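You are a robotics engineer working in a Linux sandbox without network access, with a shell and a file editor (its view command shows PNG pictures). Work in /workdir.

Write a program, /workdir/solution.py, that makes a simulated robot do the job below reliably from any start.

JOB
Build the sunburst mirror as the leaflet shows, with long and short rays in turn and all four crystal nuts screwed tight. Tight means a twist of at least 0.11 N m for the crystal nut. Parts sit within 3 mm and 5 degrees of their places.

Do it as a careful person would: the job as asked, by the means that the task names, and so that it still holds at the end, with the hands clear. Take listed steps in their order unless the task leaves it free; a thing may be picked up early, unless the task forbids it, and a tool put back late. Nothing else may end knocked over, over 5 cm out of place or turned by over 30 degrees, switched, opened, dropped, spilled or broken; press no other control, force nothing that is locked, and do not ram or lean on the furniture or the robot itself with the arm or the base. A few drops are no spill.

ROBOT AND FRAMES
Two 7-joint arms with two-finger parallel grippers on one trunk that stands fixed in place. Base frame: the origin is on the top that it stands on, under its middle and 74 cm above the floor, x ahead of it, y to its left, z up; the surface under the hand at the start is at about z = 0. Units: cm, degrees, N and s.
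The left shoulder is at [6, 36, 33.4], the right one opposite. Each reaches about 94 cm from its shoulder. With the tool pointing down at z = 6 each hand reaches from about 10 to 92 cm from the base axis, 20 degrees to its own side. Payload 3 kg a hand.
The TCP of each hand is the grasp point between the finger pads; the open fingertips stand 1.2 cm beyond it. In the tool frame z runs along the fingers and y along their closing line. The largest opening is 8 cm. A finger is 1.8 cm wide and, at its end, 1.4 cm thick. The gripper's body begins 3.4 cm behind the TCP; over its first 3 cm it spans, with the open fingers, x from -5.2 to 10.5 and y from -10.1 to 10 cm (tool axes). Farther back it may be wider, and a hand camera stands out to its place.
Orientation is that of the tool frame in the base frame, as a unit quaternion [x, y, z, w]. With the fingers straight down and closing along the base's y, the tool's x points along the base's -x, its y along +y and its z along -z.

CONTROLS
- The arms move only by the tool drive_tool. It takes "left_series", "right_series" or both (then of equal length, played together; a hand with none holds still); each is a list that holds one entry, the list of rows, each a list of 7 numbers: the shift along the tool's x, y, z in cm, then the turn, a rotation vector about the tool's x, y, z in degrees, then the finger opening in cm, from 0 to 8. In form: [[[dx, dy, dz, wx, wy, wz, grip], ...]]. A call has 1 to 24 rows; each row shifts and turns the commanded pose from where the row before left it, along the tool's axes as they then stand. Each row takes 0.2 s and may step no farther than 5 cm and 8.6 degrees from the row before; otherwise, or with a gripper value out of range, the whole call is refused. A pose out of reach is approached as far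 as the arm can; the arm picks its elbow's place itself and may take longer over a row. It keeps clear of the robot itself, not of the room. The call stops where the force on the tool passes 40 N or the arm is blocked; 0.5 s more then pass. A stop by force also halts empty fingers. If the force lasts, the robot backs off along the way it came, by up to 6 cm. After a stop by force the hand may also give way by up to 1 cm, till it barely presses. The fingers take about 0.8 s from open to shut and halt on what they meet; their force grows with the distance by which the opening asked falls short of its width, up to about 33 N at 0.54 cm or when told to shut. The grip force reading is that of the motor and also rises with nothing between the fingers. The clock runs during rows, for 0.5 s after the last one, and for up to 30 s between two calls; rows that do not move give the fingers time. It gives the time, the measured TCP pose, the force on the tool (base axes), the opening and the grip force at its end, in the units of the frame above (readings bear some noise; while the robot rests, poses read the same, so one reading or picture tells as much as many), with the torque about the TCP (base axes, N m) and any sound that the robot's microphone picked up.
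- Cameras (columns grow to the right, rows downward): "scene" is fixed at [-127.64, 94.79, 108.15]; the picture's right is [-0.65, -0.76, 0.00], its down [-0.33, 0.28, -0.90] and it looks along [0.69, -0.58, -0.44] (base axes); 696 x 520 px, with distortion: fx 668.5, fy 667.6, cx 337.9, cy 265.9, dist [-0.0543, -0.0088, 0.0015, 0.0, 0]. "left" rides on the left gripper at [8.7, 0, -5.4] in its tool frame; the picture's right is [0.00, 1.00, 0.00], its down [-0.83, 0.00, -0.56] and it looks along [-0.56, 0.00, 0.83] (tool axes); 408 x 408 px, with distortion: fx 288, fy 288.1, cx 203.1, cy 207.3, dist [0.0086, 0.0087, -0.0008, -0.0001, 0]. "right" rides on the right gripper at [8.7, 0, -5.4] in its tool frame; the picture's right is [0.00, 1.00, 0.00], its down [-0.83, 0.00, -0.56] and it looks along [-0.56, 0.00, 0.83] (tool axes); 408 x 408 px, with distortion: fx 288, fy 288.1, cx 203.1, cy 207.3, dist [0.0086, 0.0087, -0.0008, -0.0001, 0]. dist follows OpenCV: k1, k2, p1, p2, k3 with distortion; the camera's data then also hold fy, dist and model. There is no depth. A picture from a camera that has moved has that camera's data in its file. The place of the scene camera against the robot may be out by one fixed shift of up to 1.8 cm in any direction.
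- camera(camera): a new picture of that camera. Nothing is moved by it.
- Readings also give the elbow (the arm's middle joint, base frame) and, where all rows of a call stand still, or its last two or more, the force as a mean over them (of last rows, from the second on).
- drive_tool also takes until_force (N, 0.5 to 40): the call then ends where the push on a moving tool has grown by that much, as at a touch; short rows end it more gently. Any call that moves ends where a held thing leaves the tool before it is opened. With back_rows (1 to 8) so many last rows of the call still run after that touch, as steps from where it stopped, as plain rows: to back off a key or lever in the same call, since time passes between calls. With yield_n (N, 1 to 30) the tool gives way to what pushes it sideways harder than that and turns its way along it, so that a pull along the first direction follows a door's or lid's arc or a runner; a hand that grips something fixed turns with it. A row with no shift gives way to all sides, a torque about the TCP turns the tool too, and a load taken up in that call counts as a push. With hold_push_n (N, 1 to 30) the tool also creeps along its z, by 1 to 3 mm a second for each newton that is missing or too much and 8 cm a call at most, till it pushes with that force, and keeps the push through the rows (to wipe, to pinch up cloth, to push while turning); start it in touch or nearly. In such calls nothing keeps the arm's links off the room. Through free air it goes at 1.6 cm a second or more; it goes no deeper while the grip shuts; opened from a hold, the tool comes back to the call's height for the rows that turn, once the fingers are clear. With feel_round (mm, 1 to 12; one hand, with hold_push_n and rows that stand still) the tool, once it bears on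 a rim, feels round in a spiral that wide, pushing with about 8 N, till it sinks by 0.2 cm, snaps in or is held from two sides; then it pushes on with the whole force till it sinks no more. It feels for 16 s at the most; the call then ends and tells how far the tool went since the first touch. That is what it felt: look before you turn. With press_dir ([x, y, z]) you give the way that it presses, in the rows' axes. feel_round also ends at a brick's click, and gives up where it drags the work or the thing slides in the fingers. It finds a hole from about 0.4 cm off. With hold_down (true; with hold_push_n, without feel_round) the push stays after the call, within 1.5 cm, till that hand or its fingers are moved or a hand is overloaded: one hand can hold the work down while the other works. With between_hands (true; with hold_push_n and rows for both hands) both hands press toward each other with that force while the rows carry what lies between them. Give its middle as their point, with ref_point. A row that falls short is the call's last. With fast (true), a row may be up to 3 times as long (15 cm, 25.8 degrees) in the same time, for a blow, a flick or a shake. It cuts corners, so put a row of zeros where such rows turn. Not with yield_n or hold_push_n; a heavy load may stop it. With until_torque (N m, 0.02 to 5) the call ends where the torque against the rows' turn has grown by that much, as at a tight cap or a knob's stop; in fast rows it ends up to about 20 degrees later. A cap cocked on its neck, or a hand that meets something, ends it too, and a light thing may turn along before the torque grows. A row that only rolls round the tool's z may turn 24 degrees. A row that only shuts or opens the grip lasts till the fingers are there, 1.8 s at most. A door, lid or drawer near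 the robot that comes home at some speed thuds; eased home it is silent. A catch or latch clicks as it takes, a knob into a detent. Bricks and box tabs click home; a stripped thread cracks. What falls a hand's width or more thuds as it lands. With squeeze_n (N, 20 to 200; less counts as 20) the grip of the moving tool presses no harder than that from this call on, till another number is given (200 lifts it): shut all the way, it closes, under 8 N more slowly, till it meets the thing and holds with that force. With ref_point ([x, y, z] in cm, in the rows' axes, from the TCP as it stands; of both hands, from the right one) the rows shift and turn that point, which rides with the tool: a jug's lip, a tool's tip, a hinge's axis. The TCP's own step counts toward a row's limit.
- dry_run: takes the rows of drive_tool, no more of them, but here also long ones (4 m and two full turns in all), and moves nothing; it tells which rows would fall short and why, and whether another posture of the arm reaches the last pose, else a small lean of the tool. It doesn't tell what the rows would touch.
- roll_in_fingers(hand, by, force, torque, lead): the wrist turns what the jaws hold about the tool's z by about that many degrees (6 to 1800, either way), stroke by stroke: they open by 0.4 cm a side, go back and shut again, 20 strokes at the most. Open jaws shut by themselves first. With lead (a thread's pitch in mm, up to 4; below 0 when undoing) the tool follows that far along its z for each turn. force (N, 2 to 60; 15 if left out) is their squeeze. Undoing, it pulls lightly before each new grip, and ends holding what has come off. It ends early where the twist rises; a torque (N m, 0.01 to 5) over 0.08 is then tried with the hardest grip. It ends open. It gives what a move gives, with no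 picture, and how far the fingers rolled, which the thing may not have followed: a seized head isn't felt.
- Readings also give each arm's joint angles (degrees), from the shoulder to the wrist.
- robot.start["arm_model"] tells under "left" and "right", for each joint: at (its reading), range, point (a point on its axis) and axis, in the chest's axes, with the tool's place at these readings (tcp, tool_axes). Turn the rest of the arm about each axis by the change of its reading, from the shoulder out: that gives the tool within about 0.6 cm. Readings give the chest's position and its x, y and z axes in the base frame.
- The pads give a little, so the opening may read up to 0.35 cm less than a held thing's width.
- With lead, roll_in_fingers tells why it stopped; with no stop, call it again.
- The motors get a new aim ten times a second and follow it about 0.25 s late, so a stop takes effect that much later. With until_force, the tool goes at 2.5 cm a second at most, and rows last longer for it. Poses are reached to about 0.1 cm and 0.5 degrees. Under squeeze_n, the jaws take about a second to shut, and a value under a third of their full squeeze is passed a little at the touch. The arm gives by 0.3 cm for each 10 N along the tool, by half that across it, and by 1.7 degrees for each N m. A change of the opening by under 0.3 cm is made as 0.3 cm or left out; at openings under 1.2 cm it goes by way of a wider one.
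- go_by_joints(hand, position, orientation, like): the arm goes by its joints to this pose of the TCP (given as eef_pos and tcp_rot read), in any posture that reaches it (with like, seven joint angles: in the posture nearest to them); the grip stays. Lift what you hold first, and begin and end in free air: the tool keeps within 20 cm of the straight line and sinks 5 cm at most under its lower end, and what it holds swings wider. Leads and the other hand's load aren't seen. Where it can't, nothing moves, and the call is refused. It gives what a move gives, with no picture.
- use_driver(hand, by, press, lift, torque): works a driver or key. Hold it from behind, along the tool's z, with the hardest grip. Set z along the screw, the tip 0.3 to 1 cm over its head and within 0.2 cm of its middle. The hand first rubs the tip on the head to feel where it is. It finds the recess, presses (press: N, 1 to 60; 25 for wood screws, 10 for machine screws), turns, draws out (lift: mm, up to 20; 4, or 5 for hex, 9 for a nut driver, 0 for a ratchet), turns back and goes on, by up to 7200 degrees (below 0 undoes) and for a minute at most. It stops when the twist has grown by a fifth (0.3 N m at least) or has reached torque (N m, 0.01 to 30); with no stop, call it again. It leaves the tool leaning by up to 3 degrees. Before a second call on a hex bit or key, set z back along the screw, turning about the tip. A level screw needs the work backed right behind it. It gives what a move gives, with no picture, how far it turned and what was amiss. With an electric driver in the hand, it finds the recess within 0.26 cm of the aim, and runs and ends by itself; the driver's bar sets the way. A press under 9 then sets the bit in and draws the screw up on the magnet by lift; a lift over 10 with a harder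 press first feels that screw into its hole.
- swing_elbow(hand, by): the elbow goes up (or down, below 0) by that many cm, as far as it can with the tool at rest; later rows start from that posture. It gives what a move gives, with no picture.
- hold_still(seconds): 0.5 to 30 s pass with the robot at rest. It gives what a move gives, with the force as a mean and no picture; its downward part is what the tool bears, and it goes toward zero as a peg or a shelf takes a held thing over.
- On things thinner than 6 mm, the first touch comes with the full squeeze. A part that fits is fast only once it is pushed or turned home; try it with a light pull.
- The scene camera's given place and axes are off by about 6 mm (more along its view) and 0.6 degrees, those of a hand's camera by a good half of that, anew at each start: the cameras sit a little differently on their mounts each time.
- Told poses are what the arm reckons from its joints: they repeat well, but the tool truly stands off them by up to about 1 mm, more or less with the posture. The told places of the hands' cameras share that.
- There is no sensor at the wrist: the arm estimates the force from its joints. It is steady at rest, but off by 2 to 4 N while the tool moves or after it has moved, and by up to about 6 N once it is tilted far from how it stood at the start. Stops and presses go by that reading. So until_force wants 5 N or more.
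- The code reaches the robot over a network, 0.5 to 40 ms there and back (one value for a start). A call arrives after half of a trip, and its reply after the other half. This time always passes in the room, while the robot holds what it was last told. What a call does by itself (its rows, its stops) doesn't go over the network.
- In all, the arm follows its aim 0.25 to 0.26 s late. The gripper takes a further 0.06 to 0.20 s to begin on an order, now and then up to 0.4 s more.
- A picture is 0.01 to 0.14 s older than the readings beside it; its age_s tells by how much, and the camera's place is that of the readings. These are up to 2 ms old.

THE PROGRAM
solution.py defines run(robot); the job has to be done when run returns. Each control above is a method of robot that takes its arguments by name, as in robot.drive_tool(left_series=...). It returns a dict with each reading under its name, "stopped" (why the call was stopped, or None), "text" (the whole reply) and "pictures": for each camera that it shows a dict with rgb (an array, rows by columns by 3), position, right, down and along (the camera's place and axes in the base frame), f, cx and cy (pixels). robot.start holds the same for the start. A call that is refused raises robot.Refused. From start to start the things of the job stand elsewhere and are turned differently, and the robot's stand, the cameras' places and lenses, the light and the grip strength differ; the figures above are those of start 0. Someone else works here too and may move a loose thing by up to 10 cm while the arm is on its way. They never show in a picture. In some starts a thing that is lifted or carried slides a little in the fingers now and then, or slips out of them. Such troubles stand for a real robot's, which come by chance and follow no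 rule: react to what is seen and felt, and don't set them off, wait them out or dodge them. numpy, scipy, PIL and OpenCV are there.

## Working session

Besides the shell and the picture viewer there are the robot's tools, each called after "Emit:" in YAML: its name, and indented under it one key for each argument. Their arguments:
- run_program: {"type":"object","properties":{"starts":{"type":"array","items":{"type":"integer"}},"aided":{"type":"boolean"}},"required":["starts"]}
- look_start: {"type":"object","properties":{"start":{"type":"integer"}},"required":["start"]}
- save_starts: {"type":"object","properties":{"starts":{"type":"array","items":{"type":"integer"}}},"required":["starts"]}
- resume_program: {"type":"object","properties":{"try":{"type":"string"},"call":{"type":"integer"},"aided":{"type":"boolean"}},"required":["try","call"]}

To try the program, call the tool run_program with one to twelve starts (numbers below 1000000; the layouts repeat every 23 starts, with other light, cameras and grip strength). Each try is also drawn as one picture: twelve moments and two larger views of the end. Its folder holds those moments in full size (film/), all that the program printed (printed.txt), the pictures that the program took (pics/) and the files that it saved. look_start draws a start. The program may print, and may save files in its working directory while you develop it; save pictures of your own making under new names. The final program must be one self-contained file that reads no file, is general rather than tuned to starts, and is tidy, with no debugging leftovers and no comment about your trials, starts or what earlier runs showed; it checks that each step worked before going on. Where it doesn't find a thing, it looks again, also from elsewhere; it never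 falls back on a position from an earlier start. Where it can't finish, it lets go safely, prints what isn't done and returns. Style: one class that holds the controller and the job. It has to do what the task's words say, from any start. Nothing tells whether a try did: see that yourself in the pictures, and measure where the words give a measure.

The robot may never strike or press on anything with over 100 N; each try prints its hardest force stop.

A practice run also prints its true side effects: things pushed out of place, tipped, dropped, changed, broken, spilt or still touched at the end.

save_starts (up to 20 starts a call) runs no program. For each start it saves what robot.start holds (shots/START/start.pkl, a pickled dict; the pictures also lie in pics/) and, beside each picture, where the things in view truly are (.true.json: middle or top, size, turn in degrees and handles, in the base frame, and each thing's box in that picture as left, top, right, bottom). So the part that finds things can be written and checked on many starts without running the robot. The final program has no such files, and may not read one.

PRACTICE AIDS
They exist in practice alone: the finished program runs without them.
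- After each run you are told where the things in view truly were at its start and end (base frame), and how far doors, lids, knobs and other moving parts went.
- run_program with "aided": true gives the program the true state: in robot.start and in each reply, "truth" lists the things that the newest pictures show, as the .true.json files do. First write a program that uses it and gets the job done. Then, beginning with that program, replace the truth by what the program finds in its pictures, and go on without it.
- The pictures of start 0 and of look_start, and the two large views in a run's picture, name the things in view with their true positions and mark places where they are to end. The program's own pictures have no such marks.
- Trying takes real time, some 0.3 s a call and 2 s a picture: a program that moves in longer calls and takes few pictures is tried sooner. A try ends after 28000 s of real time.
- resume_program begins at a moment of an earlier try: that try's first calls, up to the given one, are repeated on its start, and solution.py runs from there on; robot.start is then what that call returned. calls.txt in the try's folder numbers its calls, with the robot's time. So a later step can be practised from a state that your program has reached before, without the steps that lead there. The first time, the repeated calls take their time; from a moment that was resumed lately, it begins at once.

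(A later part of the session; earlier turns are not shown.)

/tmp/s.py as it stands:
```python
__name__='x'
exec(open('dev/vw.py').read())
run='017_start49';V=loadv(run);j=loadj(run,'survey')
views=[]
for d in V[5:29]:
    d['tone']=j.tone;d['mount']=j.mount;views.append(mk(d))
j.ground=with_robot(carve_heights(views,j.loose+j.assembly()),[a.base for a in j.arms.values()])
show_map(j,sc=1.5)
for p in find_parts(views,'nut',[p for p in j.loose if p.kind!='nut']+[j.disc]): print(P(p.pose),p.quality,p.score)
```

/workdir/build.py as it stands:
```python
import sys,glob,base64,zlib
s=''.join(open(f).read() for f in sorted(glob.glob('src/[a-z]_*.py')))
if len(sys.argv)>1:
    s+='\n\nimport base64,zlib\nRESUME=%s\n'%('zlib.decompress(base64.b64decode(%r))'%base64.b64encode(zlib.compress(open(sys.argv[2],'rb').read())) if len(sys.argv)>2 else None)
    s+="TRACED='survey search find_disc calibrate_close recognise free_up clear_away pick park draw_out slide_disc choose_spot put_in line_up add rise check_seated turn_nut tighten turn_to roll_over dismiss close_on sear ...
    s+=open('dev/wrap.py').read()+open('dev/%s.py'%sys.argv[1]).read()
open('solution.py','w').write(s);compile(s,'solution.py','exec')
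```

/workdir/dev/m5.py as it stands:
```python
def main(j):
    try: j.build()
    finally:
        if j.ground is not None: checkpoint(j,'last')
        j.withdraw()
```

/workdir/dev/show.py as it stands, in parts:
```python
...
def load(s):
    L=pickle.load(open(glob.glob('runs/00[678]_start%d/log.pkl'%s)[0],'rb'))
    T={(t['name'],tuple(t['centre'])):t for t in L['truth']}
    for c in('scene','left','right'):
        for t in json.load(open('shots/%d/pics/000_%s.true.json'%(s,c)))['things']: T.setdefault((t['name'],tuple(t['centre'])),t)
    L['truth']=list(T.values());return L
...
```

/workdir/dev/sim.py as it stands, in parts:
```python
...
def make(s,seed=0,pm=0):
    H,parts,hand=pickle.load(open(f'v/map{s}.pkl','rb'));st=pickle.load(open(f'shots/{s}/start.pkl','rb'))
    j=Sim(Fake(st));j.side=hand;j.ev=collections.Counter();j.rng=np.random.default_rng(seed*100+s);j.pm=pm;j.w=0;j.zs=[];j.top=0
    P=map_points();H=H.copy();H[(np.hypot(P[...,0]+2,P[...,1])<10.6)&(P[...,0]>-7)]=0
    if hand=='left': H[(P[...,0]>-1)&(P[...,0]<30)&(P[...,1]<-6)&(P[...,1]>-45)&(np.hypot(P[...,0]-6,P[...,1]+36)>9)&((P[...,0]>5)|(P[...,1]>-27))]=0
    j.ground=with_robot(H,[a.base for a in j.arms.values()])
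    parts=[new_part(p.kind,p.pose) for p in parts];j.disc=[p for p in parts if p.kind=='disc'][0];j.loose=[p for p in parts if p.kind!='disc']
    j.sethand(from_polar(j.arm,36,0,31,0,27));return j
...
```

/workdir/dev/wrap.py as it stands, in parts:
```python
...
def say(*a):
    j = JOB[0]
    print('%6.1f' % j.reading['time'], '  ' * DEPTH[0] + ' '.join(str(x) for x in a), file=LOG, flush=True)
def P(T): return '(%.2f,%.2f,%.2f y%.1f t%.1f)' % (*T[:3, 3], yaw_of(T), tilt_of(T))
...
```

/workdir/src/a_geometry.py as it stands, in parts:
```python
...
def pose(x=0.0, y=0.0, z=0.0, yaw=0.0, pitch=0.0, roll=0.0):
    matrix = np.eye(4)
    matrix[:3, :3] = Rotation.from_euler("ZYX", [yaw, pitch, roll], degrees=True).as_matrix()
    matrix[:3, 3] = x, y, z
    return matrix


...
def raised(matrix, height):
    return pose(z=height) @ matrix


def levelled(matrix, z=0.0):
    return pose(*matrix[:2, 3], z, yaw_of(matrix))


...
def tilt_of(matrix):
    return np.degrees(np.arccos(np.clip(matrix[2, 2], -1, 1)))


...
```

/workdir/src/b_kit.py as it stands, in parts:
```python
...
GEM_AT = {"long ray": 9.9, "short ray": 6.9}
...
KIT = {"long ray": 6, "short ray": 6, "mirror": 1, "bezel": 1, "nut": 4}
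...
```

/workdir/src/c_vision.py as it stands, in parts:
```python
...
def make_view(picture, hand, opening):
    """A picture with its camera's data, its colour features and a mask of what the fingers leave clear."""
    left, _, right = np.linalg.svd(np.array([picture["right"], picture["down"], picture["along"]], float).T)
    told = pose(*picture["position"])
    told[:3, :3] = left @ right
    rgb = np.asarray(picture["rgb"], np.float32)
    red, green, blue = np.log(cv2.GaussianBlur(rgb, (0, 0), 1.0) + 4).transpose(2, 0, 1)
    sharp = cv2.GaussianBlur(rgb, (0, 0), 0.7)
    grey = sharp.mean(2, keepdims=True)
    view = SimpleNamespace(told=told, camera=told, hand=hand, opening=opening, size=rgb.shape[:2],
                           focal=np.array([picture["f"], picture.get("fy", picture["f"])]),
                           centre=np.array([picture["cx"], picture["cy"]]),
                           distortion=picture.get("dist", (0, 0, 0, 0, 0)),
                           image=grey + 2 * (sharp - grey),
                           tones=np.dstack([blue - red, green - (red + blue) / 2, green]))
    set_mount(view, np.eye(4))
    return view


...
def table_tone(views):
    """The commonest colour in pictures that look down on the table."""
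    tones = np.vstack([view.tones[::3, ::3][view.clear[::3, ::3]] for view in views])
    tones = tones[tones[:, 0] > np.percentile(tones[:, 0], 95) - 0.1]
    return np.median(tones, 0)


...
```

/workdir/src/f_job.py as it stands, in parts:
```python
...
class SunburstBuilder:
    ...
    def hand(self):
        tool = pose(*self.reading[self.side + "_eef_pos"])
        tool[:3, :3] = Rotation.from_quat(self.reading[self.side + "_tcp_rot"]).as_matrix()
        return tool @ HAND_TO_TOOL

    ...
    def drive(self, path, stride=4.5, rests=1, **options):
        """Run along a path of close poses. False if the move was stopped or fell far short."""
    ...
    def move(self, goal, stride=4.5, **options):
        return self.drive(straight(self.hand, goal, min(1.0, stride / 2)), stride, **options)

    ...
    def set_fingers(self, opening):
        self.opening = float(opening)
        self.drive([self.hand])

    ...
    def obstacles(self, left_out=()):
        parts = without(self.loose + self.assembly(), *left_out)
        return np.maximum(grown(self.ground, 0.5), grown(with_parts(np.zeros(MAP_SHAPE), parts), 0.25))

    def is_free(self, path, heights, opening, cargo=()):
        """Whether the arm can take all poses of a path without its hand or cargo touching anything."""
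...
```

```bash
cd /workdir; cat > dev/mk6.py <<'E'
"""mk6.py START:mode ... -> dev/m6.py with drop injection on these (saved) starts"""
import sys,pickle
modes={}
for a in sys.argv[1:]:
    s,m=a.split(':');st=pickle.load(open(f'shots/{s}/start.pkl','rb'))
    modes[tuple(round(float(x),2) for x in st['pictures']['scene']['position'])]=(int(s),m)
open('dev/m6.py','w').write('MODES=%r\n'%modes+open('dev/inject.py').read()+open('dev/m5.py').read().replace('def main(j):','def main(j):\n    setup(j)'))
E
cat > dev/inject.py <<'E'
def setup(j):
    global roll_of
    key=tuple(round(float(x),2) for x in j.robot.start['pictures']['scene']['position'])
    if key not in MODES: return
    seed,mode=MODES[key];rng=np.random.default_rng(seed);say('MODE',mode);print('MODE',mode)
    chance={'rays':lambda k:.45*(k in GEM_AT),'late':lambda k:.6*(k not in GEM_AT),'all':lambda k:.25,'flip':lambda k:0}[mode]
    if mode=='late':
        j.lacking=lambda:[k for k,n in dict(KIT,**{'long ray':3,'short ray':3}).items() if sum(p.kind==k for p in j.fitted)<n]
    if mode=='rays':
        j.lacking=lambda:[k for k,n in {'long ray':6,'short ray':6}.items() if sum(p.kind==k for p in j.fitted)<n];j.tighten_nuts=lambda:None
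    if mode=='flip':
        j.lacking=lambda:[k for k,n in {'long ray':4,'short ray':4}.items() if sum(p.kind==k for p in j.fitted)<n];j.tighten_nuts=lambda:None
        true_roll=roll_of;left={'long ray':[1,0,0,1,2,0,0,0],'short ray':[1,0,0,1,2,0,0,0]}
        def roll_of(view,ray):
            r=true_roll(view,ray);say('roll',r)
            q=left[ray.kind]
            free=j.is_free([levelled(ray.pose)@pose(3.05,y,1.7) for y in(-2,0,2)],j.obstacles([ray]),2.4)
            if q and j.fitted and free:
                if q[0]==1 and r==0: q.pop(0);say('FLIP');return 1
                if q[0]==2 and r: q.pop(0);say('FLIP2');return -r
                if q[0]==0 and r==0: q.pop(0)
            return r
    follow=j.follow;budget=[7]
    def dropping(path):
        if not j.held or j.held.stray or budget[0]<=0 or len(path)<6 or tilt_of(j.held.grip)>25 or rng.uniform()>chance(j.held.kind)*(1 if DEPTH[0] and sys._getframe(2).f_code.co_name=='put_in' else .15): return follow(path)
        budget[0]-=1
        k=int(len(path)*(rng.uniform(.2,1) if rng.uniform()<.4 else rng.uniform(.8,1)))
        if not j.drive(path[:max(1,k-4)],2.5,rests=0): return False
        say('DROP',j.held.kind,P(j.hand@j.held.grip))
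        j.opening=min(8.,j.width+.5);held,j.held=j.held,None
        j.drive(path[max(1,k-4):k+3],2.5,rests=0);j.move(raised(j.hand,2.5));j.set_fingers(0);j.held=held
        return False
    j.follow=dropping
E
python dev/mk6.py 101:flip 104:rays 107:rays 110:late 113:late && python build.py m6 && head -c 300 dev/m6.py
```

```text
MODES={(-62.42, 60.92, 131.95): (101, 'flip'), (-38.12, -105.32, 44.2): (104, 'rays'), (-27.44, -95.43, 64.64): (107, 'rays'), (-11.05, 42.33, 70.97): (110, 'late'), (-29.21, 134.27, 67.5): (113, 'late')}
def setup(j):
    global roll_of
    key=tuple(round(float(x),2) for x in j.robot.start['pictur
```

Emit:
run_program:
  starts: [101,104,107,110,113,25,35,39,40,43,44,49]

```text
start 101: the program crashed; ended at 500 s after 389 calls; force stops 1, the hardest at 40 N; side effects: none; picture: runs/021_start101/film.png
truly, at the start (base frame, cm): backing disc middle [25.0, -33.0, 1.7], turned -74.0 degrees; long gold ray middle [17.5, -11.2, 0.6], turned 76.0 degrees; short silver ray middle [23.2, -8.2, 0.6], turned 89.0 degrees; long gold ray middle [26.6, -11.9, 0.6], turned 88.0 degrees; short silver ray middle [30.3, -13.5, 0.6], turned 93.0 degrees; long gold ray middle [36.1, -4.2, 0.6], turned 97.0 degrees; short silver ray middle [41.0, -12.8, 0.6], turned 85.0 degrees; long gold ray middle [12.6, -56.5, 0.6], turned -53.0 degrees; short silver ray middle [21.2, -55.9, 0.6], turned -85.0 degrees; long gold ray middle [27.3, -60.9, 0.6], turned -90.0 degrees; short silver ray middle [30.9, -52.0, 0.6], turned -92.0 degrees; long gold ray middle [36.6, -53.9, 0.6], turned -100.0 degrees; short silver ray middle [41.8, -55.4, 0.6], turned -94.0 degrees; gold-rimmed mirror middle [38.2, -74.1, 0.8], turned -89.0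 degrees; copper bezel middle [19.4, 10.8, 0.8], turned -81.0 degrees; crystal nut middle [16.1, -71.7, 1.6], turned -111.0 degrees
truly, at the end (base frame, cm): backing disc middle [26.9, -14.3, 1.7], turned -28.0 degrees; long gold ray middle [60.4, 7.5, 0.6], turned 63.0 degrees; short silver ray middle [47.7, 1.8, 0.6], turned 67.0 degrees; short silver ray middle [47.1, 13.3, 0.6], turned 100.0 degrees; long gold ray middle [54.2, 5.4, 0.6], turned 65.0 degrees; short silver ray middle [32.9, 4.0, 0.6], turned 56.0 degrees; long gold ray middle [12.6, -56.5, 0.6], turned -53.0 degrees; short silver ray middle [17.2, -1.6, 0.6], turned 47.0 degrees; long gold ray middle [39.1, 0.3, 0.6], turned 96.0 degrees; short silver ray middle [3.5, -70.0, 0.6], turned -144.0 degrees; gold-rimmed mirror middle [28.1, -88.7, 0.8], turned -152.0 degrees; copper bezel middle [13.8, -82.9, 0.8], turned -15.0 degrees; crystal nut middle [16.1, -71.7, 1.6], turned -111.0 degrees; crystal nut middle [8.1, -73.4, 1.6], turned -121.0 degrees; crystal nut middle [22.5, -76.7, 1.6], turned -124.0 degrees; crystal nut middle [26.2, -80.3, 1.6], turned -73.0 degrees
MODE flip
AttributeError: Can't get local object 'setup.<locals>.<lambda>'
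t 498.3 fitted 0 cpu 65
Traceback (most recent call last):
  File "solution.py", line 2100, in run
    if job.ground is not None: checkpoint(job, 'end')
                               ~~~~~~~~~~^^^^^^^^^^^^
  File "solution.py", line 2083, in checkpoint
    pickle.dump(state, open('state_%s_%d.pkl' % (name, job.calls), 'wb')); say('CHECKPOINT', name, job.calls)
    ~~~~~~~~~~~^^^^^^^^^^^^^^^^^^^^^^^^^^^^^^^^^^^^^^^^^^^^^^^^^^^^^^^^^^
AttributeError: Can't get local object 'setup.<locals>.<lambda>'

start 104: the program crashed; ended at 732 s after 541 calls; force stops 0; side effects: none; picture: runs/021_start104/film.png
truly, at the start (base frame, cm): backing disc middle [30.9, -42.7, 1.7], turned -77.0 degrees; short silver ray middle [22.2, -19.1, 0.6], turned 93.0 degrees; long gold ray middle [27.7, -21.2, 0.6], turned 98.0 degrees; short silver ray middle [32.0, -16.2, 0.6], turned 96.0 degrees; long gold ray middle [35.6, -17.5, 0.6], turned 90.0 degrees; short silver ray middle [41.4, -21.6, 0.6], turned 77.0 degrees; long gold ray middle [10.0, -62.7, 0.6], turned -62.0 degrees; short silver ray middle [21.3, -63.3, 0.6], turned -88.0 degrees; long gold ray middle [17.2, -69.7, 0.6], turned -85.0 degrees; short silver ray middle [30.1, -68.3, 0.6], turned -95.0 degrees; long gold ray middle [36.0, -62.8, 0.6], turned -90.0 degrees; short silver ray middle [40.7, -69.8, 0.6], turned -96.0 degrees; gold-rimmed mirror middle [43.7, -83.2, 0.8], turned -91.0 degrees; copper bezel middle [24.9, 2.3, 0.8], turned -109.0 degrees; crystal nut middle [8.3, -80.2, 1.6], turned -61.0 degrees; crystal nut middle [30.4, -81.7, 1.6], turned -122.0 degrees
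truly, at the end (base frame, cm): backing disc middle [43.4, -3.2, 1.7], turned -31.0 degrees; short silver ray middle [22.2, -19.1, 0.6], turned 93.0 degrees; long gold ray middle [48.6, 5.5, 1.2], turned 59.0 degrees; short silver ray middle [9.5, 14.2, 0.6], turned 86.0 degrees; long gold ray middle [24.2, -72.8, 0.6], turned -112.0 degrees; short silver ray middle [25.6, 12.4, 0.6], turned 68.0 degrees; long gold ray middle [10.0, -62.7, 0.6], turned -62.0 degrees; short silver ray middle [21.3, -63.3, 0.6], turned -88.0 degrees; long gold ray middle [17.2, -69.7, 0.6], turned -85.0 degrees; short silver ray middle [30.1, -68.3, 0.6], turned -95.0 degrees; long gold ray middle [40.8, -30.9, 0.6], turned 56.0 degrees; short silver ray middle [40.7, -69.8, 0.6], turned -96.0 degrees; gold-rimmed mirror middle [43.7, -83.2, 0.8], turned -91.0 degrees; copper bezel middle [15.1, 1.5, 0.8], turned -84.0 degrees; crystal nut middle [8.3, -80.2, 1.6], turned -61.0 degrees; crystal nut middle [30.4, -81.7, 1.6], turned -122.0 degrees
MODE rays
AttributeError: Can't get local object 'setup.<locals>.<lambda>'
t 731.8 fitted 1 cpu 81
Traceback (most recent call last):
  File "solution.py", line 2100, in run
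    if job.ground is not None: checkpoint(job, 'end')
                               ~~~~~~~~~~^^^^^^^^^^^^
  File "solution.py", line 2083, in checkpoint
    pickle.dump(state, open('state_%s_%d.pkl' % (name, job.calls), 'wb')); say('CHECKPOINT', name, job.calls)
    ~~~~~~~~~~~^^^^^^^^^^^^^^^^^^^^^^^^^^^^^^^^^^^^^^^^^^^^^^^^^^^^^^^^^^
AttributeError: Can't get local object 'setup.<locals>.<lambda>'

start 107: the program crashed; ended at 519 s after 358 calls; force stops 0; side effects: none; picture: runs/021_start107/film.png
truly, at the start (base frame, cm): backing disc middle [25.6, -33.6, 1.7], turned -109.0 degrees; long gold ray middle [9.2, -10.8, 0.6], turned 84.0 degrees; short silver ray middle [31.6, -12.8, 0.6], turned 89.0 degrees; long gold ray middle [36.2, -8.4, 0.6], turned 90.0 degrees; short silver ray middle [40.1, -4.3, 0.6], turned 95.0 degrees; long gold ray middle [6.6, -52.1, 0.6], turned -69.0 degrees; short silver ray middle [16.5, -59.8, 0.6], turned -83.0 degrees; long gold ray middle [28.0, -56.4, 0.6], turned -101.0 degrees; short silver ray middle [33.7, -53.3, 0.6], turned -92.0 degrees; long gold ray middle [37.4, -58.8, 0.6], turned -87.0 degrees; short silver ray middle [41.5, -44.8, 0.6], turned -93.0 degrees; gold-rimmed mirror middle [40.9, -74.6, 0.8], turned -95.0 degrees; copper bezel middle [25.0, 11.8, 0.8], turned -80.0 degrees; crystal nut middle [6.1, -67.1, 1.6], turned -56.0 degrees; crystal nut middle [23.8, -66.0, 1.6], turned -81.0 degrees; crystal nut middle [24.9, -70.5, 1.6], turned -108.0 degrees
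truly, at the end (base frame, cm): backing disc middle [23.1, 10.7, 1.7], turned -101.0 degrees; long gold ray middle [9.2, -10.8, 0.6], turned 84.0 degrees; short silver ray middle [44.9, 1.7, 0.6], turned 69.0 degrees; long gold ray middle [42.6, -58.7, 0.6], turned -80.0 degrees; short silver ray middle [50.5, 1.5, 0.6], turned 90.0 degrees; long gold ray middle [25.0, 20.6, 1.2], turned 79.0 degrees; short silver ray middle [40.1, -4.3, 0.6], turned 95.0 degrees; long gold ray middle [6.6, -52.1, 0.6], turned -69.0 degrees; short silver ray middle [16.5, -59.8, 0.6], turned -83.0 degrees; long gold ray middle [28.0, -56.4, 0.6], turned -101.0 degrees; short silver ray middle [33.7, -53.3, 0.6], turned -92.0 degrees; long gold ray middle [42.8, -39.2, 0.7], turned -104.0 degrees; short silver ray middle [40.4, -44.6, 0.6], turned -100.0 degrees; gold-rimmed mirror middle [40.9, -74.6, 0.8], turned -95.0 degrees; copper bezel middle [52.7, 15.4, 0.8], turned -156.0 degrees; crystal nut middle [6.1, -67.1, 1.6], turned -56.0 degrees
MODE rays
AttributeError: Can't get local object 'setup.<locals>.<lambda>'
t 519.5 fitted 1 cpu 112
Traceback (most recent call last):
  File "solution.py", line 2100, in run
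    if job.ground is not None: checkpoint(job, 'end')
                               ~~~~~~~~~~^^^^^^^^^^^^
  File "solution.py", line 2083, in checkpoint
    pickle.dump(state, open('state_%s_%d.pkl' % (name, job.calls), 'wb')); say('CHECKPOINT', name, job.calls)
    ~~~~~~~~~~~^^^^^^^^^^^^^^^^^^^^^^^^^^^^^^^^^^^^^^^^^^^^^^^^^^^^^^^^^^
AttributeError: Can't get local object 'setup.<locals>.<lambda>'

start 110: the program crashed; ended at 1229 s after 827 calls; force stops 0; side effects: none; picture: runs/021_start110/film.png
truly, at the start (base frame, cm): backing disc middle [30.7, -34.2, 1.7], turned -63.0 degrees; long gold ray middle [16.1, -10.0, 0.6], turned 70.0 degrees; short silver ray middle [10.5, -16.5, 0.6], turned 93.0 degrees; long gold ray middle [27.7, -7.4, 0.6], turned 85.0 degrees; short silver ray middle [33.4, -12.4, 0.6], turned 89.0 degrees; long gold ray middle [37.2, -9.2, 0.6], turned 87.0 degrees; short silver ray middle [42.0, -10.6, 0.6], turned 77.0 degrees; long gold ray middle [14.8, -60.8, 0.6], turned -124.0 degrees; short silver ray middle [22.2, -56.7, 0.6], turned -89.0 degrees; long gold ray middle [28.7, -62.0, 0.6], turned -90.0 degrees; short silver ray middle [32.2, -56.9, 0.6], turned -90.0 degrees; long gold ray middle [36.5, -56.1, 0.6], turned -102.0 degrees; short silver ray middle [44.8, -57.6, 0.6], turned -62.0 degrees; gold-rimmed mirror middle [42.1, -75.2, 0.8], turned -88.0 degrees; copper bezel middle [40.9, 8.9, 0.8], turned -75.0 degrees; crystal nut middle [21.7, -64.4, 1.6], turned -111.0 degrees
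truly, at the end (base frame, cm): backing disc middle [33.7, 7.0, 1.7], turned -18.0 degrees; long gold ray middle [16.1, -10.0, 0.6], turned 70.0 degrees; short silver ray middle [10.5, -16.5, 0.6], turned 93.0 degrees; long gold ray middle [36.8, 16.6, 1.2], turned 72.0 degrees; short silver ray middle [31.9, 15.4, 1.2], turned 103.0 degrees; long gold ray middle [43.5, 9.2, 1.2], turned 12.0 degrees; short silver ray middle [41.8, 4.5, 1.2], turned -18.0 degrees; long gold ray middle [14.8, -60.8, 0.6], turned -124.0 degrees; short silver ray middle [22.2, -56.7, 0.6], turned -89.0 degrees; long gold ray middle [28.7, -62.0, 0.6], turned -90.0 degrees; short silver ray middle [32.2, -56.9, 0.6], turned -90.0 degrees; long gold ray middle [40.4, -0.4, 1.2], turned -48.0 degrees; short silver ray middle [40.0, 12.7, 1.2], turned 42.0 degrees; gold-rimmed mirror middle [33.8, 7.1, 2.7], turned 45.0 degrees; copper bezel middle [33.7, 7.0, 3.0], turned -18.0 degrees; crystal nut middle [39.4, 6.7, 4.2], turned -4.0 degrees
MODE late
AttributeError: Can't get local object 'setup.<locals>.<lambda>'
t 1228.9 fitted 9 cpu 140
Traceback (most recent call last):
  File "solution.py", line 2100, in run
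    if job.ground is not None: checkpoint(job, 'end')
                               ~~~~~~~~~~^^^^^^^^^^^^
  File "solution.py", line 2083, in checkpoint
    pickle.dump(state, open('state_%s_%d.pkl' % (name, job.calls), 'wb')); say('CHECKPOINT', name, job.calls)
    ~~~~~~~~~~~^^^^^^^^^^^^^^^^^^^^^^^^^^^^^^^^^^^^^^^^^^^^^^^^^^^^^^^^^^
AttributeError: Can't get local object 'setup.<locals>.<lambda>'

start 113: the program crashed; ended at 263 s after 192 calls; force stops 0; side effects: none; picture: runs/021_start113/film.png
truly, at the start (base frame, cm): backing disc middle [26.4, 18.1, 1.7], turned -80.0 degrees; long gold ray middle [15.7, 49.9, 0.6], turned 107.0 degrees; short silver ray middle [18.2, 36.3, 0.6], turned 123.0 degrees; long gold ray middle [27.5, 41.8, 0.6], turned 90.0 degrees; short silver ray middle [31.7, 42.4, 0.6], turned 98.0 degrees; long gold ray middle [36.1, 43.6, 0.6], turned 97.0 degrees; short silver ray middle [40.9, 48.5, 0.6], turned 96.0 degrees; long gold ray middle [10.9, -1.0, 0.6], turned -100.0 degrees; short silver ray middle [32.3, -6.1, 0.6], turned -76.0 degrees; long gold ray middle [27.7, -5.5, 0.6], turned -90.0 degrees; short silver ray middle [46.0, 0.1, 0.6], turned -66.0 degrees; gold-rimmed mirror middle [40.7, -17.9, 0.8], turned -93.0 degrees; copper bezel middle [32.2, 66.6, 0.8], turned -104.0 degrees; crystal nut middle [10.9, -16.2, 1.6], turned -60.0 degrees; sunburst leaflet middle [55.5, 33.2, 13.3], turned -92.0 degrees
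truly, at the end (base frame, cm): backing disc middle [27.0, 16.9, 1.7], turned -79.0 degrees; long gold ray middle [15.7, 49.9, 0.6], turned 107.0 degrees; short silver ray middle [18.2, 36.3, 0.6], turned 123.0 degrees; long gold ray middle [27.5, 41.8, 0.6], turned 90.0 degrees; short silver ray middle [31.7, 42.4, 0.6], turned 98.0 degrees; long gold ray middle [36.1, 43.6, 0.6], turned 97.0 degrees; short silver ray middle [40.9, 48.5, 0.6], turned 96.0 degrees; long gold ray middle [10.9, -1.0, 0.6], turned -100.0 degrees; short silver ray middle [28.7, -26.2, 0.6], turned -70.0 degrees; long gold ray middle [17.4, -3.3, 0.6], turned -70.0 degrees; short silver ray middle [35.0, 54.1, 0.6], turned 32.0 degrees; long gold ray middle [16.4, -12.7, 0.6], turned -78.0 degrees; short silver ray middle [5.9, -14.2, 0.6], turned -115.0 degrees; gold-rimmed mirror middle [48.4, 69.7, 0.8], turned -2.0 degrees; copper bezel middle [32.2, 66.6, 0.8], turned -104.0 degrees; crystal nut middle [10.9, -16.2, 1.6], turned -60.0 degrees
MODE late
AttributeError: Can't get local object 'setup.<locals>.<lambda>'
t 262.9 fitted 0 cpu 44
Traceback (most recent call last):
  File "solution.py", line 2100, in run
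    if job.ground is not None: checkpoint(job, 'end')
                               ~~~~~~~~~~^^^^^^^^^^^^
  File "solution.py", line 2083, in checkpoint
    pickle.dump(state, open('state_%s_%d.pkl' % (name, job.calls), 'wb')); say('CHECKPOINT', name, job.calls)
    ~~~~~~~~~~~^^^^^^^^^^^^^^^^^^^^^^^^^^^^^^^^^^^^^^^^^^^^^^^^^^^^^^^^^^
AttributeError: Can't get local object 'setup.<locals>.<lambda>'

start 25: the program ran to its end; ended at 1786 s after 809 calls; force stops 0; side effects: none; picture: runs/021_start25/film.png
truly, at the start (base frame, cm): backing disc middle [26.1, -35.0, 1.7], turned -121.0 degrees; long gold ray middle [16.0, -10.4, 0.6], turned 104.0 degrees; short silver ray middle [21.5, -12.7, 0.6], turned 99.0 degrees; long gold ray middle [27.2, -7.0, 0.6], turned 97.0 degrees; short silver ray middle [32.1, -10.4, 0.6], turned 95.0 degrees; long gold ray middle [36.4, -11.2, 0.6], turned 98.0 degrees; short silver ray middle [49.4, -10.0, 0.6], turned 79.0 degrees; long gold ray middle [8.0, -57.6, 0.6], turned -111.0 degrees; short silver ray middle [22.5, -55.6, 0.6], turned -83.0 degrees; long gold ray middle [26.9, -60.1, 0.6], turned -90.0 degrees; short silver ray middle [30.9, -57.3, 0.6], turned -79.0 degrees; long gold ray middle [37.2, -57.2, 0.6], turned -94.0 degrees; short silver ray middle [41.2, -56.9, 0.6], turned -90.0 degrees; gold-rimmed mirror middle [38.6, -73.1, 0.8], turned -118.0 degrees; copper bezel middle [26.1, 12.4, 0.8], turned -112.0 degrees; crystal nut middle [21.5, -71.0, 1.6], turned -90.0 degrees
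truly, at the end (base frame, cm): backing disc middle [34.9, -4.4, 1.7], turned -118.0 degrees; long gold ray middle [24.9, -4.6, 1.2], turned -178.0 degrees; short silver ray middle [42.2, 0.1, 1.2], turned 31.0 degrees; long gold ray middle [45.0, -4.1, 1.2], turned 1.0 degrees; short silver ray middle [34.7, 4.1, 1.2], turned 91.0 degrees; long gold ray middle [39.6, 4.5, 1.2], turned 62.0 degrees; short silver ray middle [27.4, -0.3, 1.2], turned 152.0 degrees; long gold ray middle [30.2, -13.2, 1.2], turned -118.0 degrees; short silver ray middle [35.2, -12.9, 1.2], turned -89.0 degrees; long gold ray middle [29.7, 4.3, 1.2], turned 121.0 degrees; short silver ray middle [42.4, -8.4, 1.2], turned -29.0 degrees; long gold ray middle [40.1, -13.0, 1.2], turned -59.0 degrees; short silver ray middle [27.6, -8.8, 1.2], turned -148.0 degrees; gold-rimmed mirror middle [34.9, -4.4, 2.6], turned -29.0 degrees; copper bezel middle [35.0, -4.4, 2.9], turned -119.0 degrees; crystal nut middle [36.2, 1.2, 4.1], turned -19.0 degrees
t 1785.6 fitted 18 cpu 93

start 35: the program ran to its end; ended at 1846 s after 820 calls; force stops 0; side effects: none; picture: runs/021_start35/film.png
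truly, at the start (base frame, cm): backing disc middle [30.9, -42.7, 1.7], turned -77.0 degrees; long gold ray middle [15.1, -22.8, 0.6], turned 72.0 degrees; short silver ray middle [22.2, -19.1, 0.6], turned 93.0 degrees; long gold ray middle [27.7, -21.2, 0.6], turned 98.0 degrees; short silver ray middle [32.0, -16.2, 0.6], turned 96.0 degrees; long gold ray middle [35.6, -17.5, 0.6], turned 90.0 degrees; short silver ray middle [41.4, -21.6, 0.6], turned 77.0 degrees; long gold ray middle [10.0, -62.7, 0.6], turned -62.0 degrees; short silver ray middle [21.3, -63.3, 0.6], turned -88.0 degrees; long gold ray middle [17.2, -69.7, 0.6], turned -85.0 degrees; short silver ray middle [30.1, -68.3, 0.6], turned -95.0 degrees; long gold ray middle [36.0, -62.8, 0.6], turned -90.0 degrees; short silver ray middle [40.7, -69.8, 0.6], turned -96.0 degrees; gold-rimmed mirror middle [43.7, -83.2, 0.8], turned -91.0 degrees; copper bezel middle [24.9, 2.3, 0.8], turned -109.0 degrees; crystal nut middle [8.3, -80.2, 1.6], turned -61.0 degrees
truly, at the end (base frame, cm): backing disc middle [43.3, -3.8, 1.7], turned -30.0 degrees; long gold ray middle [38.2, -12.5, 1.2], turned -120.0 degrees; short silver ray middle [35.9, -8.0, 1.2], turned -150.0 degrees; long gold ray middle [48.3, -12.5, 1.2], turned -60.0 degrees; short silver ray middle [50.7, 0.4, 1.2], turned 29.0 degrees; long gold ray middle [48.5, 4.9, 1.2], turned 59.0 degrees; short silver ray middle [43.4, 4.7, 1.2], turned 89.0 degrees; long gold ray middle [33.3, -3.7, 1.2], turned 179.0 degrees; short silver ray middle [36.0, 0.5, 1.2], turned 150.0 degrees; long gold ray middle [38.4, 5.0, 1.2], turned 119.0 degrees; short silver ray middle [50.7, -8.1, 1.2], turned -30.0 degrees; long gold ray middle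 [53.4, -3.9, 1.2], turned -1.0 degrees; short silver ray middle [43.2, -12.3, 1.2], turned -91.0 degrees; gold-rimmed mirror middle [43.4, -3.8, 2.6], turned -8.0 degrees; copper bezel middle [43.4, -3.8, 2.9], turned -121.0 degrees; crystal nut middle [48.8, -5.3, 4.1], turned -83.0 degrees
t 1846.0 fitted 18 cpu 83

start 39: the program ran to its end; ended at 2055 s after 1033 calls; force stops 0; side effects: none; picture: runs/021_start39/film.png
truly, at the start (base frame, cm): backing disc middle [31.3, 19.6, 1.7], turned -78.0 degrees; short silver ray middle [20.2, 48.7, 0.6], turned 112.0 degrees; long gold ray middle [28.0, 47.3, 0.6], turned 83.0 degrees; short silver ray middle [35.0, 38.5, 0.6], turned 94.0 degrees; long gold ray middle [36.5, 50.7, 0.6], turned 94.0 degrees; short silver ray middle [41.7, 50.9, 0.6], turned 102.0 degrees; long gold ray middle [18.6, -0.2, 0.6], turned -85.0 degrees; short silver ray middle [23.8, -2.4, 0.6], turned -89.0 degrees; long gold ray middle [27.4, -3.7, 0.6], turned -86.0 degrees; short silver ray middle [31.4, -6.0, 0.6], turned -86.0 degrees; long gold ray middle [37.5, -6.6, 0.6], turned -92.0 degrees; short silver ray middle [43.9, -5.8, 0.6], turned -88.0 degrees; gold-rimmed mirror middle [39.8, -20.9, 0.8], turned -94.0 degrees; copper bezel middle [20.9, 66.0, 0.8], turned -71.0 degrees; crystal nut middle [15.7, -9.8, 1.6], turned -89.0 degrees; crystal nut middle [11.8, -21.5, 1.6], turned -119.0 degrees
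truly, at the end (base frame, cm): backing disc middle [28.1, 0.2, 1.7], turned -112.0 degrees; long gold ray middle [21.9, 8.1, 1.2], turned 128.0 degrees; short silver ray middle [26.9, 8.6, 1.2], turned 98.0 degrees; long gold ray middle [18.1, -1.3, 1.2], turned -172.0 degrees; short silver ray middle [20.1, 3.5, 1.2], turned 157.0 degrees; long gold ray middle [31.8, 9.4, 1.2], turned 68.0 degrees; short silver ray middle [34.8, 5.4, 1.2], turned 38.0 degrees; long gold ray middle [24.2, -9.2, 1.2], turned -112.0 degrees; short silver ray middle [21.4, -5.1, 1.2], turned -142.0 degrees; long gold ray middle [38.0, 1.4, 1.2], turned 7.0 degrees; short silver ray middle [29.3, -8.4, 1.2], turned -82.0 degrees; long gold ray middle [34.2, -7.8, 1.2], turned -52.0 degrees; short silver ray middle [36.0, -3.1, 1.2], turned -22.0 degrees; gold-rimmed mirror middle [28.1, 0.2, 2.6], turned -31.0 degrees; copper bezel middle [28.1, 0.3, 2.9], turned 158.0 degrees; crystal nut middle [33.7, -0.6, 4.1], turned -114.0 degrees
t 2055.5 fitted 18 cpu 134

start 40: the program ran to its end; ended at 929 s after 874 calls; force stops 0; side effects: none; picture: runs/021_start40/film.png
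truly, at the start (base frame, cm): backing disc middle [27.8, 19.0, 1.7], turned -85.0 degrees; long gold ray middle [17.7, 38.7, 0.6], turned 98.0 degrees; short silver ray middle [22.4, 42.0, 0.6], turned 85.0 degrees; long gold ray middle [27.5, 43.5, 0.6], turned 89.0 degrees; short silver ray middle [31.4, 43.7, 0.6], turned 85.0 degrees; long gold ray middle [37.2, 45.6, 0.6], turned 88.0 degrees; short silver ray middle [42.8, 38.2, 0.6], turned 86.0 degrees; long gold ray middle [12.3, 3.5, 0.6], turned -100.0 degrees; short silver ray middle [19.8, -1.8, 0.6], turned -98.0 degrees; long gold ray middle [27.1, -3.8, 0.6], turned -83.0 degrees; short silver ray middle [32.8, -7.6, 0.6], turned -91.0 degrees; long gold ray middle [37.8, -5.8, 0.6], turned -89.0 degrees; short silver ray middle [42.7, -5.3, 0.6], turned -97.0 degrees; gold-rimmed mirror middle [38.0, -25.9, 0.8], turned -85.0 degrees; copper bezel middle [27.1, 63.2, 0.8], turned -119.0 degrees; crystal nut middle [15.4, -20.0, 1.6], turned -92.0 degrees
truly, at the end (base frame, cm): backing disc middle [34.8, -13.2, 1.7], turned -94.0 degrees; long gold ray middle [33.5, 10.3, 0.6], turned -20.0 degrees; short silver ray middle [22.4, 42.0, 0.6], turned 85.0 degrees; long gold ray middle [25.8, -17.6, 1.2], turned -154.0 degrees; short silver ray middle [31.4, 43.7, 0.6], turned 85.0 degrees; long gold ray middle [43.8, -8.8, 1.2], turned 26.0 degrees; short silver ray middle [42.8, 38.2, 0.6], turned 86.0 degrees; long gold ray middle [26.4, -7.6, 1.2], turned 146.0 degrees; short silver ray middle [39.6, 30.0, 0.6], turned -35.0 degrees; long gold ray middle [34.1, -23.3, 1.2], turned -94.0 degrees; short silver ray middle [44.7, 53.2, 0.6], turned 24.0 degrees; long gold ray middle [43.1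, -18.8, 1.2], turned -34.0 degrees; short silver ray middle [38.4, 56.2, 0.6], turned 32.0 degrees; gold-rimmed mirror middle [57.5, 56.0, 0.8], turned 48.0 degrees; copper bezel middle [27.1, 63.2, 0.8], turned -119.0 degrees; crystal nut middle [15.4, -20.0, 1.6], turned -92.0 degrees
RuntimeError: a long ray would not go in
t 928.1 fitted 5 cpu 105

start 43: the program ran to its end; ended at 1842 s after 841 calls; force stops 0; side effects: none; picture: runs/021_start43/film.png
truly, at the start (base frame, cm): backing disc middle [29.3, 24.9, 1.7], turned -75.0 degrees; long gold ray middle [16.1, 48.9, 0.6], turned 56.0 degrees; short silver ray middle [22.7, 54.2, 0.6], turned 84.0 degrees; long gold ray middle [26.8, 45.3, 0.6], turned 93.0 degrees; short silver ray middle [31.1, 54.6, 0.6], turned 98.0 degrees; long gold ray middle [36.7, 53.6, 0.6], turned 78.0 degrees; short silver ray middle [44.9, 43.9, 0.6], turned 68.0 degrees; long gold ray middle [10.1, 1.0, 0.6], turned -106.0 degrees; short silver ray middle [22.8, 4.7, 0.6], turned -85.0 degrees; long gold ray middle [28.2, -0.6, 0.6], turned -97.0 degrees; short silver ray middle [32.8, 3.0, 0.6], turned -91.0 degrees; long gold ray middle [37.4, -0.5, 0.6], turned -91.0 degrees; short silver ray middle [41.8, 6.3, 0.6], turned -79.0 degrees; gold-rimmed mirror middle [48.2, -12.6, 0.8], turned -121.0 degrees; copper bezel middle [17.6, 70.1, 0.8], turned -108.0 degrees; crystal nut middle [26.5, -20.7, 1.6], turned -66.0 degrees
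truly, at the end (base frame, cm): backing disc middle [42.8, 64.2, 1.7], turned -35.0 degrees; long gold ray middle [32.8, 65.0, 1.2], turned 175.0 degrees; short silver ray middle [50.5, 67.9, 1.2], turned 26.0 degrees; long gold ray middle [38.5, 73.2, 1.2], turned 116.0 degrees; short silver ray middle [49.8, 59.4, 1.2], turned -34.0 degrees; long gold ray middle [52.8, 63.4, 1.2], turned -4.0 degrees; short silver ray middle [43.4, 72.7, 1.2], turned 85.0 degrees; long gold ray middle [37.0, 55.8, 1.2], turned -124.0 degrees; short silver ray middle [35.1, 60.5, 1.2], turned -154.0 degrees; long gold ray middle [47.1, 55.1, 1.2], turned -64.0 degrees; short silver ray middle [35.7, 69.0, 1.2], turned 146.0 degrees; long gold ray middle [48.5, 72.4, 1.2], turned 55.0 degrees; short silver ray middle [42.1, 55.6, 1.2], turned -95.0 degrees; gold-rimmed mirror middle [42.7, 64.2, 2.6], turned -40.0 degrees; copper bezel middle [42.7, 64.0, 2.9], turned -125.0 degrees; crystal nut middle [48.1, 62.2, 4.1], turned -128.0 degrees
t 1841.9 fitted 18 cpu 109

start 44: the program ran to its end; ended at 253 s after 187 calls; force stops 0; side effects: none; picture: runs/021_start44/film.png
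truly, at the start (base frame, cm): backing disc middle [26.4, 18.1, 1.7], turned -80.0 degrees; long gold ray middle [15.7, 49.9, 0.6], turned 107.0 degrees; short silver ray middle [18.2, 36.3, 0.6], turned 123.0 degrees; long gold ray middle [27.5, 41.8, 0.6], turned 90.0 degrees; short silver ray middle [31.7, 42.4, 0.6], turned 98.0 degrees; long gold ray middle [36.1, 43.6, 0.6], turned 97.0 degrees; short silver ray middle [40.9, 48.5, 0.6], turned 96.0 degrees; long gold ray middle [10.9, -1.0, 0.6], turned -100.0 degrees; short silver ray middle [23.7, -2.4, 0.6], turned -94.0 degrees; long gold ray middle [17.4, -3.3, 0.6], turned -70.0 degrees; short silver ray middle [32.3, -6.1, 0.6], turned -76.0 degrees; long gold ray middle [27.7, -5.5, 0.6], turned -90.0 degrees; short silver ray middle [46.0, 0.1, 0.6], turned -66.0 degrees; gold-rimmed mirror middle [40.7, -17.9, 0.8], turned -93.0 degrees; copper bezel middle [32.2, 66.6, 0.8], turned -104.0 degrees; crystal nut middle [10.9, -16.2, 1.6], turned -60.0 degrees
truly, at the end (base frame, cm): backing disc middle [26.7, 17.6, 1.7], turned -80.0 degrees; long gold ray middle [15.7, 49.9, 0.6], turned 107.0 degrees; short silver ray middle [18.2, 36.3, 0.6], turned 123.0 degrees; long gold ray middle [27.5, 41.8, 0.6], turned 90.0 degrees; short silver ray middle [31.7, 42.4, 0.6], turned 98.0 degrees; long gold ray middle [36.1, 43.6, 0.6], turned 97.0 degrees; short silver ray middle [40.9, 48.5, 0.6], turned 96.0 degrees; long gold ray middle [10.9, -1.0, 0.6], turned -100.0 degrees; short silver ray middle [14.3, -11.4, 0.6], turned -79.0 degrees; long gold ray middle [17.4, -3.3, 0.6], turned -70.0 degrees; short silver ray middle [27.3, -22.4, 0.6], turned -44.0 degrees; long gold ray middle [36.3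, 54.9, 0.6], turned 33.0 degrees; short silver ray middle [43.9, 65.7, 0.6], turned 64.0 degrees; gold-rimmed mirror middle [25.9, -32.4, 0.8], turned -135.0 degrees; copper bezel middle [32.2, 66.6, 0.8], turned -104.0 degrees; crystal nut middle [10.9, -16.2, 1.6], turned -60.0 degrees
RuntimeError: there is no room to build the mirror
t 253.1 fitted 0 cpu 44

start 49: the program ran to its end; ended at 2024 s after 922 calls; force stops 0; side effects: none; picture: runs/021_start49/film.png
truly, at the start (base frame, cm): backing disc middle [30.9, -39.7, 1.7], turned -91.0 degrees; long gold ray middle [15.9, -19.0, 0.6], turned 76.0 degrees; short silver ray middle [22.3, -20.8, 0.6], turned 75.0 degrees; long gold ray middle [27.5, -18.7, 0.6], turned 84.0 degrees; short silver ray middle [32.5, -16.0, 0.6], turned 95.0 degrees; long gold ray middle [37.0, -19.3, 0.6], turned 92.0 degrees; short silver ray middle [41.8, -19.2, 0.6], turned 69.0 degrees; long gold ray middle [11.9, -68.8, 0.6], turned -104.0 degrees; short silver ray middle [16.8, -68.6, 0.6], turned -89.0 degrees; long gold ray middle [27.1, -60.1, 0.6], turned -91.0 degrees; short silver ray middle [30.9, -57.0, 0.6], turned -92.0 degrees; long gold ray middle [36.7, -64.2, 0.6], turned -86.0 degrees; short silver ray middle [41.3, -63.4, 0.6], turned -104.0 degrees; gold-rimmed mirror middle [43.0, -83.6, 0.8], turned -76.0 degrees; copper bezel middle [30.9, -2.1, 0.8], turned -85.0 degrees; crystal nut middle [11.4, -80.9, 1.6], turned -94.0 degrees
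truly, at the end (base frame, cm): backing disc middle [36.7, -77.9, 1.7], turned -96.0 degrees; long gold ray middle [37.8, -68.0, 1.2], turned 84.0 degrees; short silver ray middle [41.8, -71.1, 1.2], turned 54.0 degrees; long gold ray middle [45.9, -73.9, 1.2], turned 23.0 degrees; short silver ray middle [28.2, -77.1, 1.2], turned 175.0 degrees; long gold ray middle [28.6, -72.0, 1.2], turned 144.0 degrees; short silver ray middle [33.3, -70.1, 1.2], turned 114.0 degrees; long gold ray middle [27.6, -82.1, 1.2], turned -156.0 degrees; short silver ray middle [31.7, -84.9, 1.2], turned -127.0 degrees; long gold ray middle [44.9, -83.8, 1.2], turned -36.0 degrees; short silver ray middle [45.3, -78.9, 1.2], turned -6.0 degrees; long gold ray middle [35.7, -87.9, 1.2], turned -96.0 degrees; short silver ray middle [40.2, -85.8, 1.2], turned -66.0 degrees; gold-rimmed mirror middle [36.8, -78.0, 2.6], turned -85.0 degrees; copper bezel middle [36.8, -78.0, 2.9], turned 174.0 degrees; crystal nut middle [31.1, -78.8, 4.1], turned 82.0 degrees
t 2024.1 fitted 18 cpu 264
```

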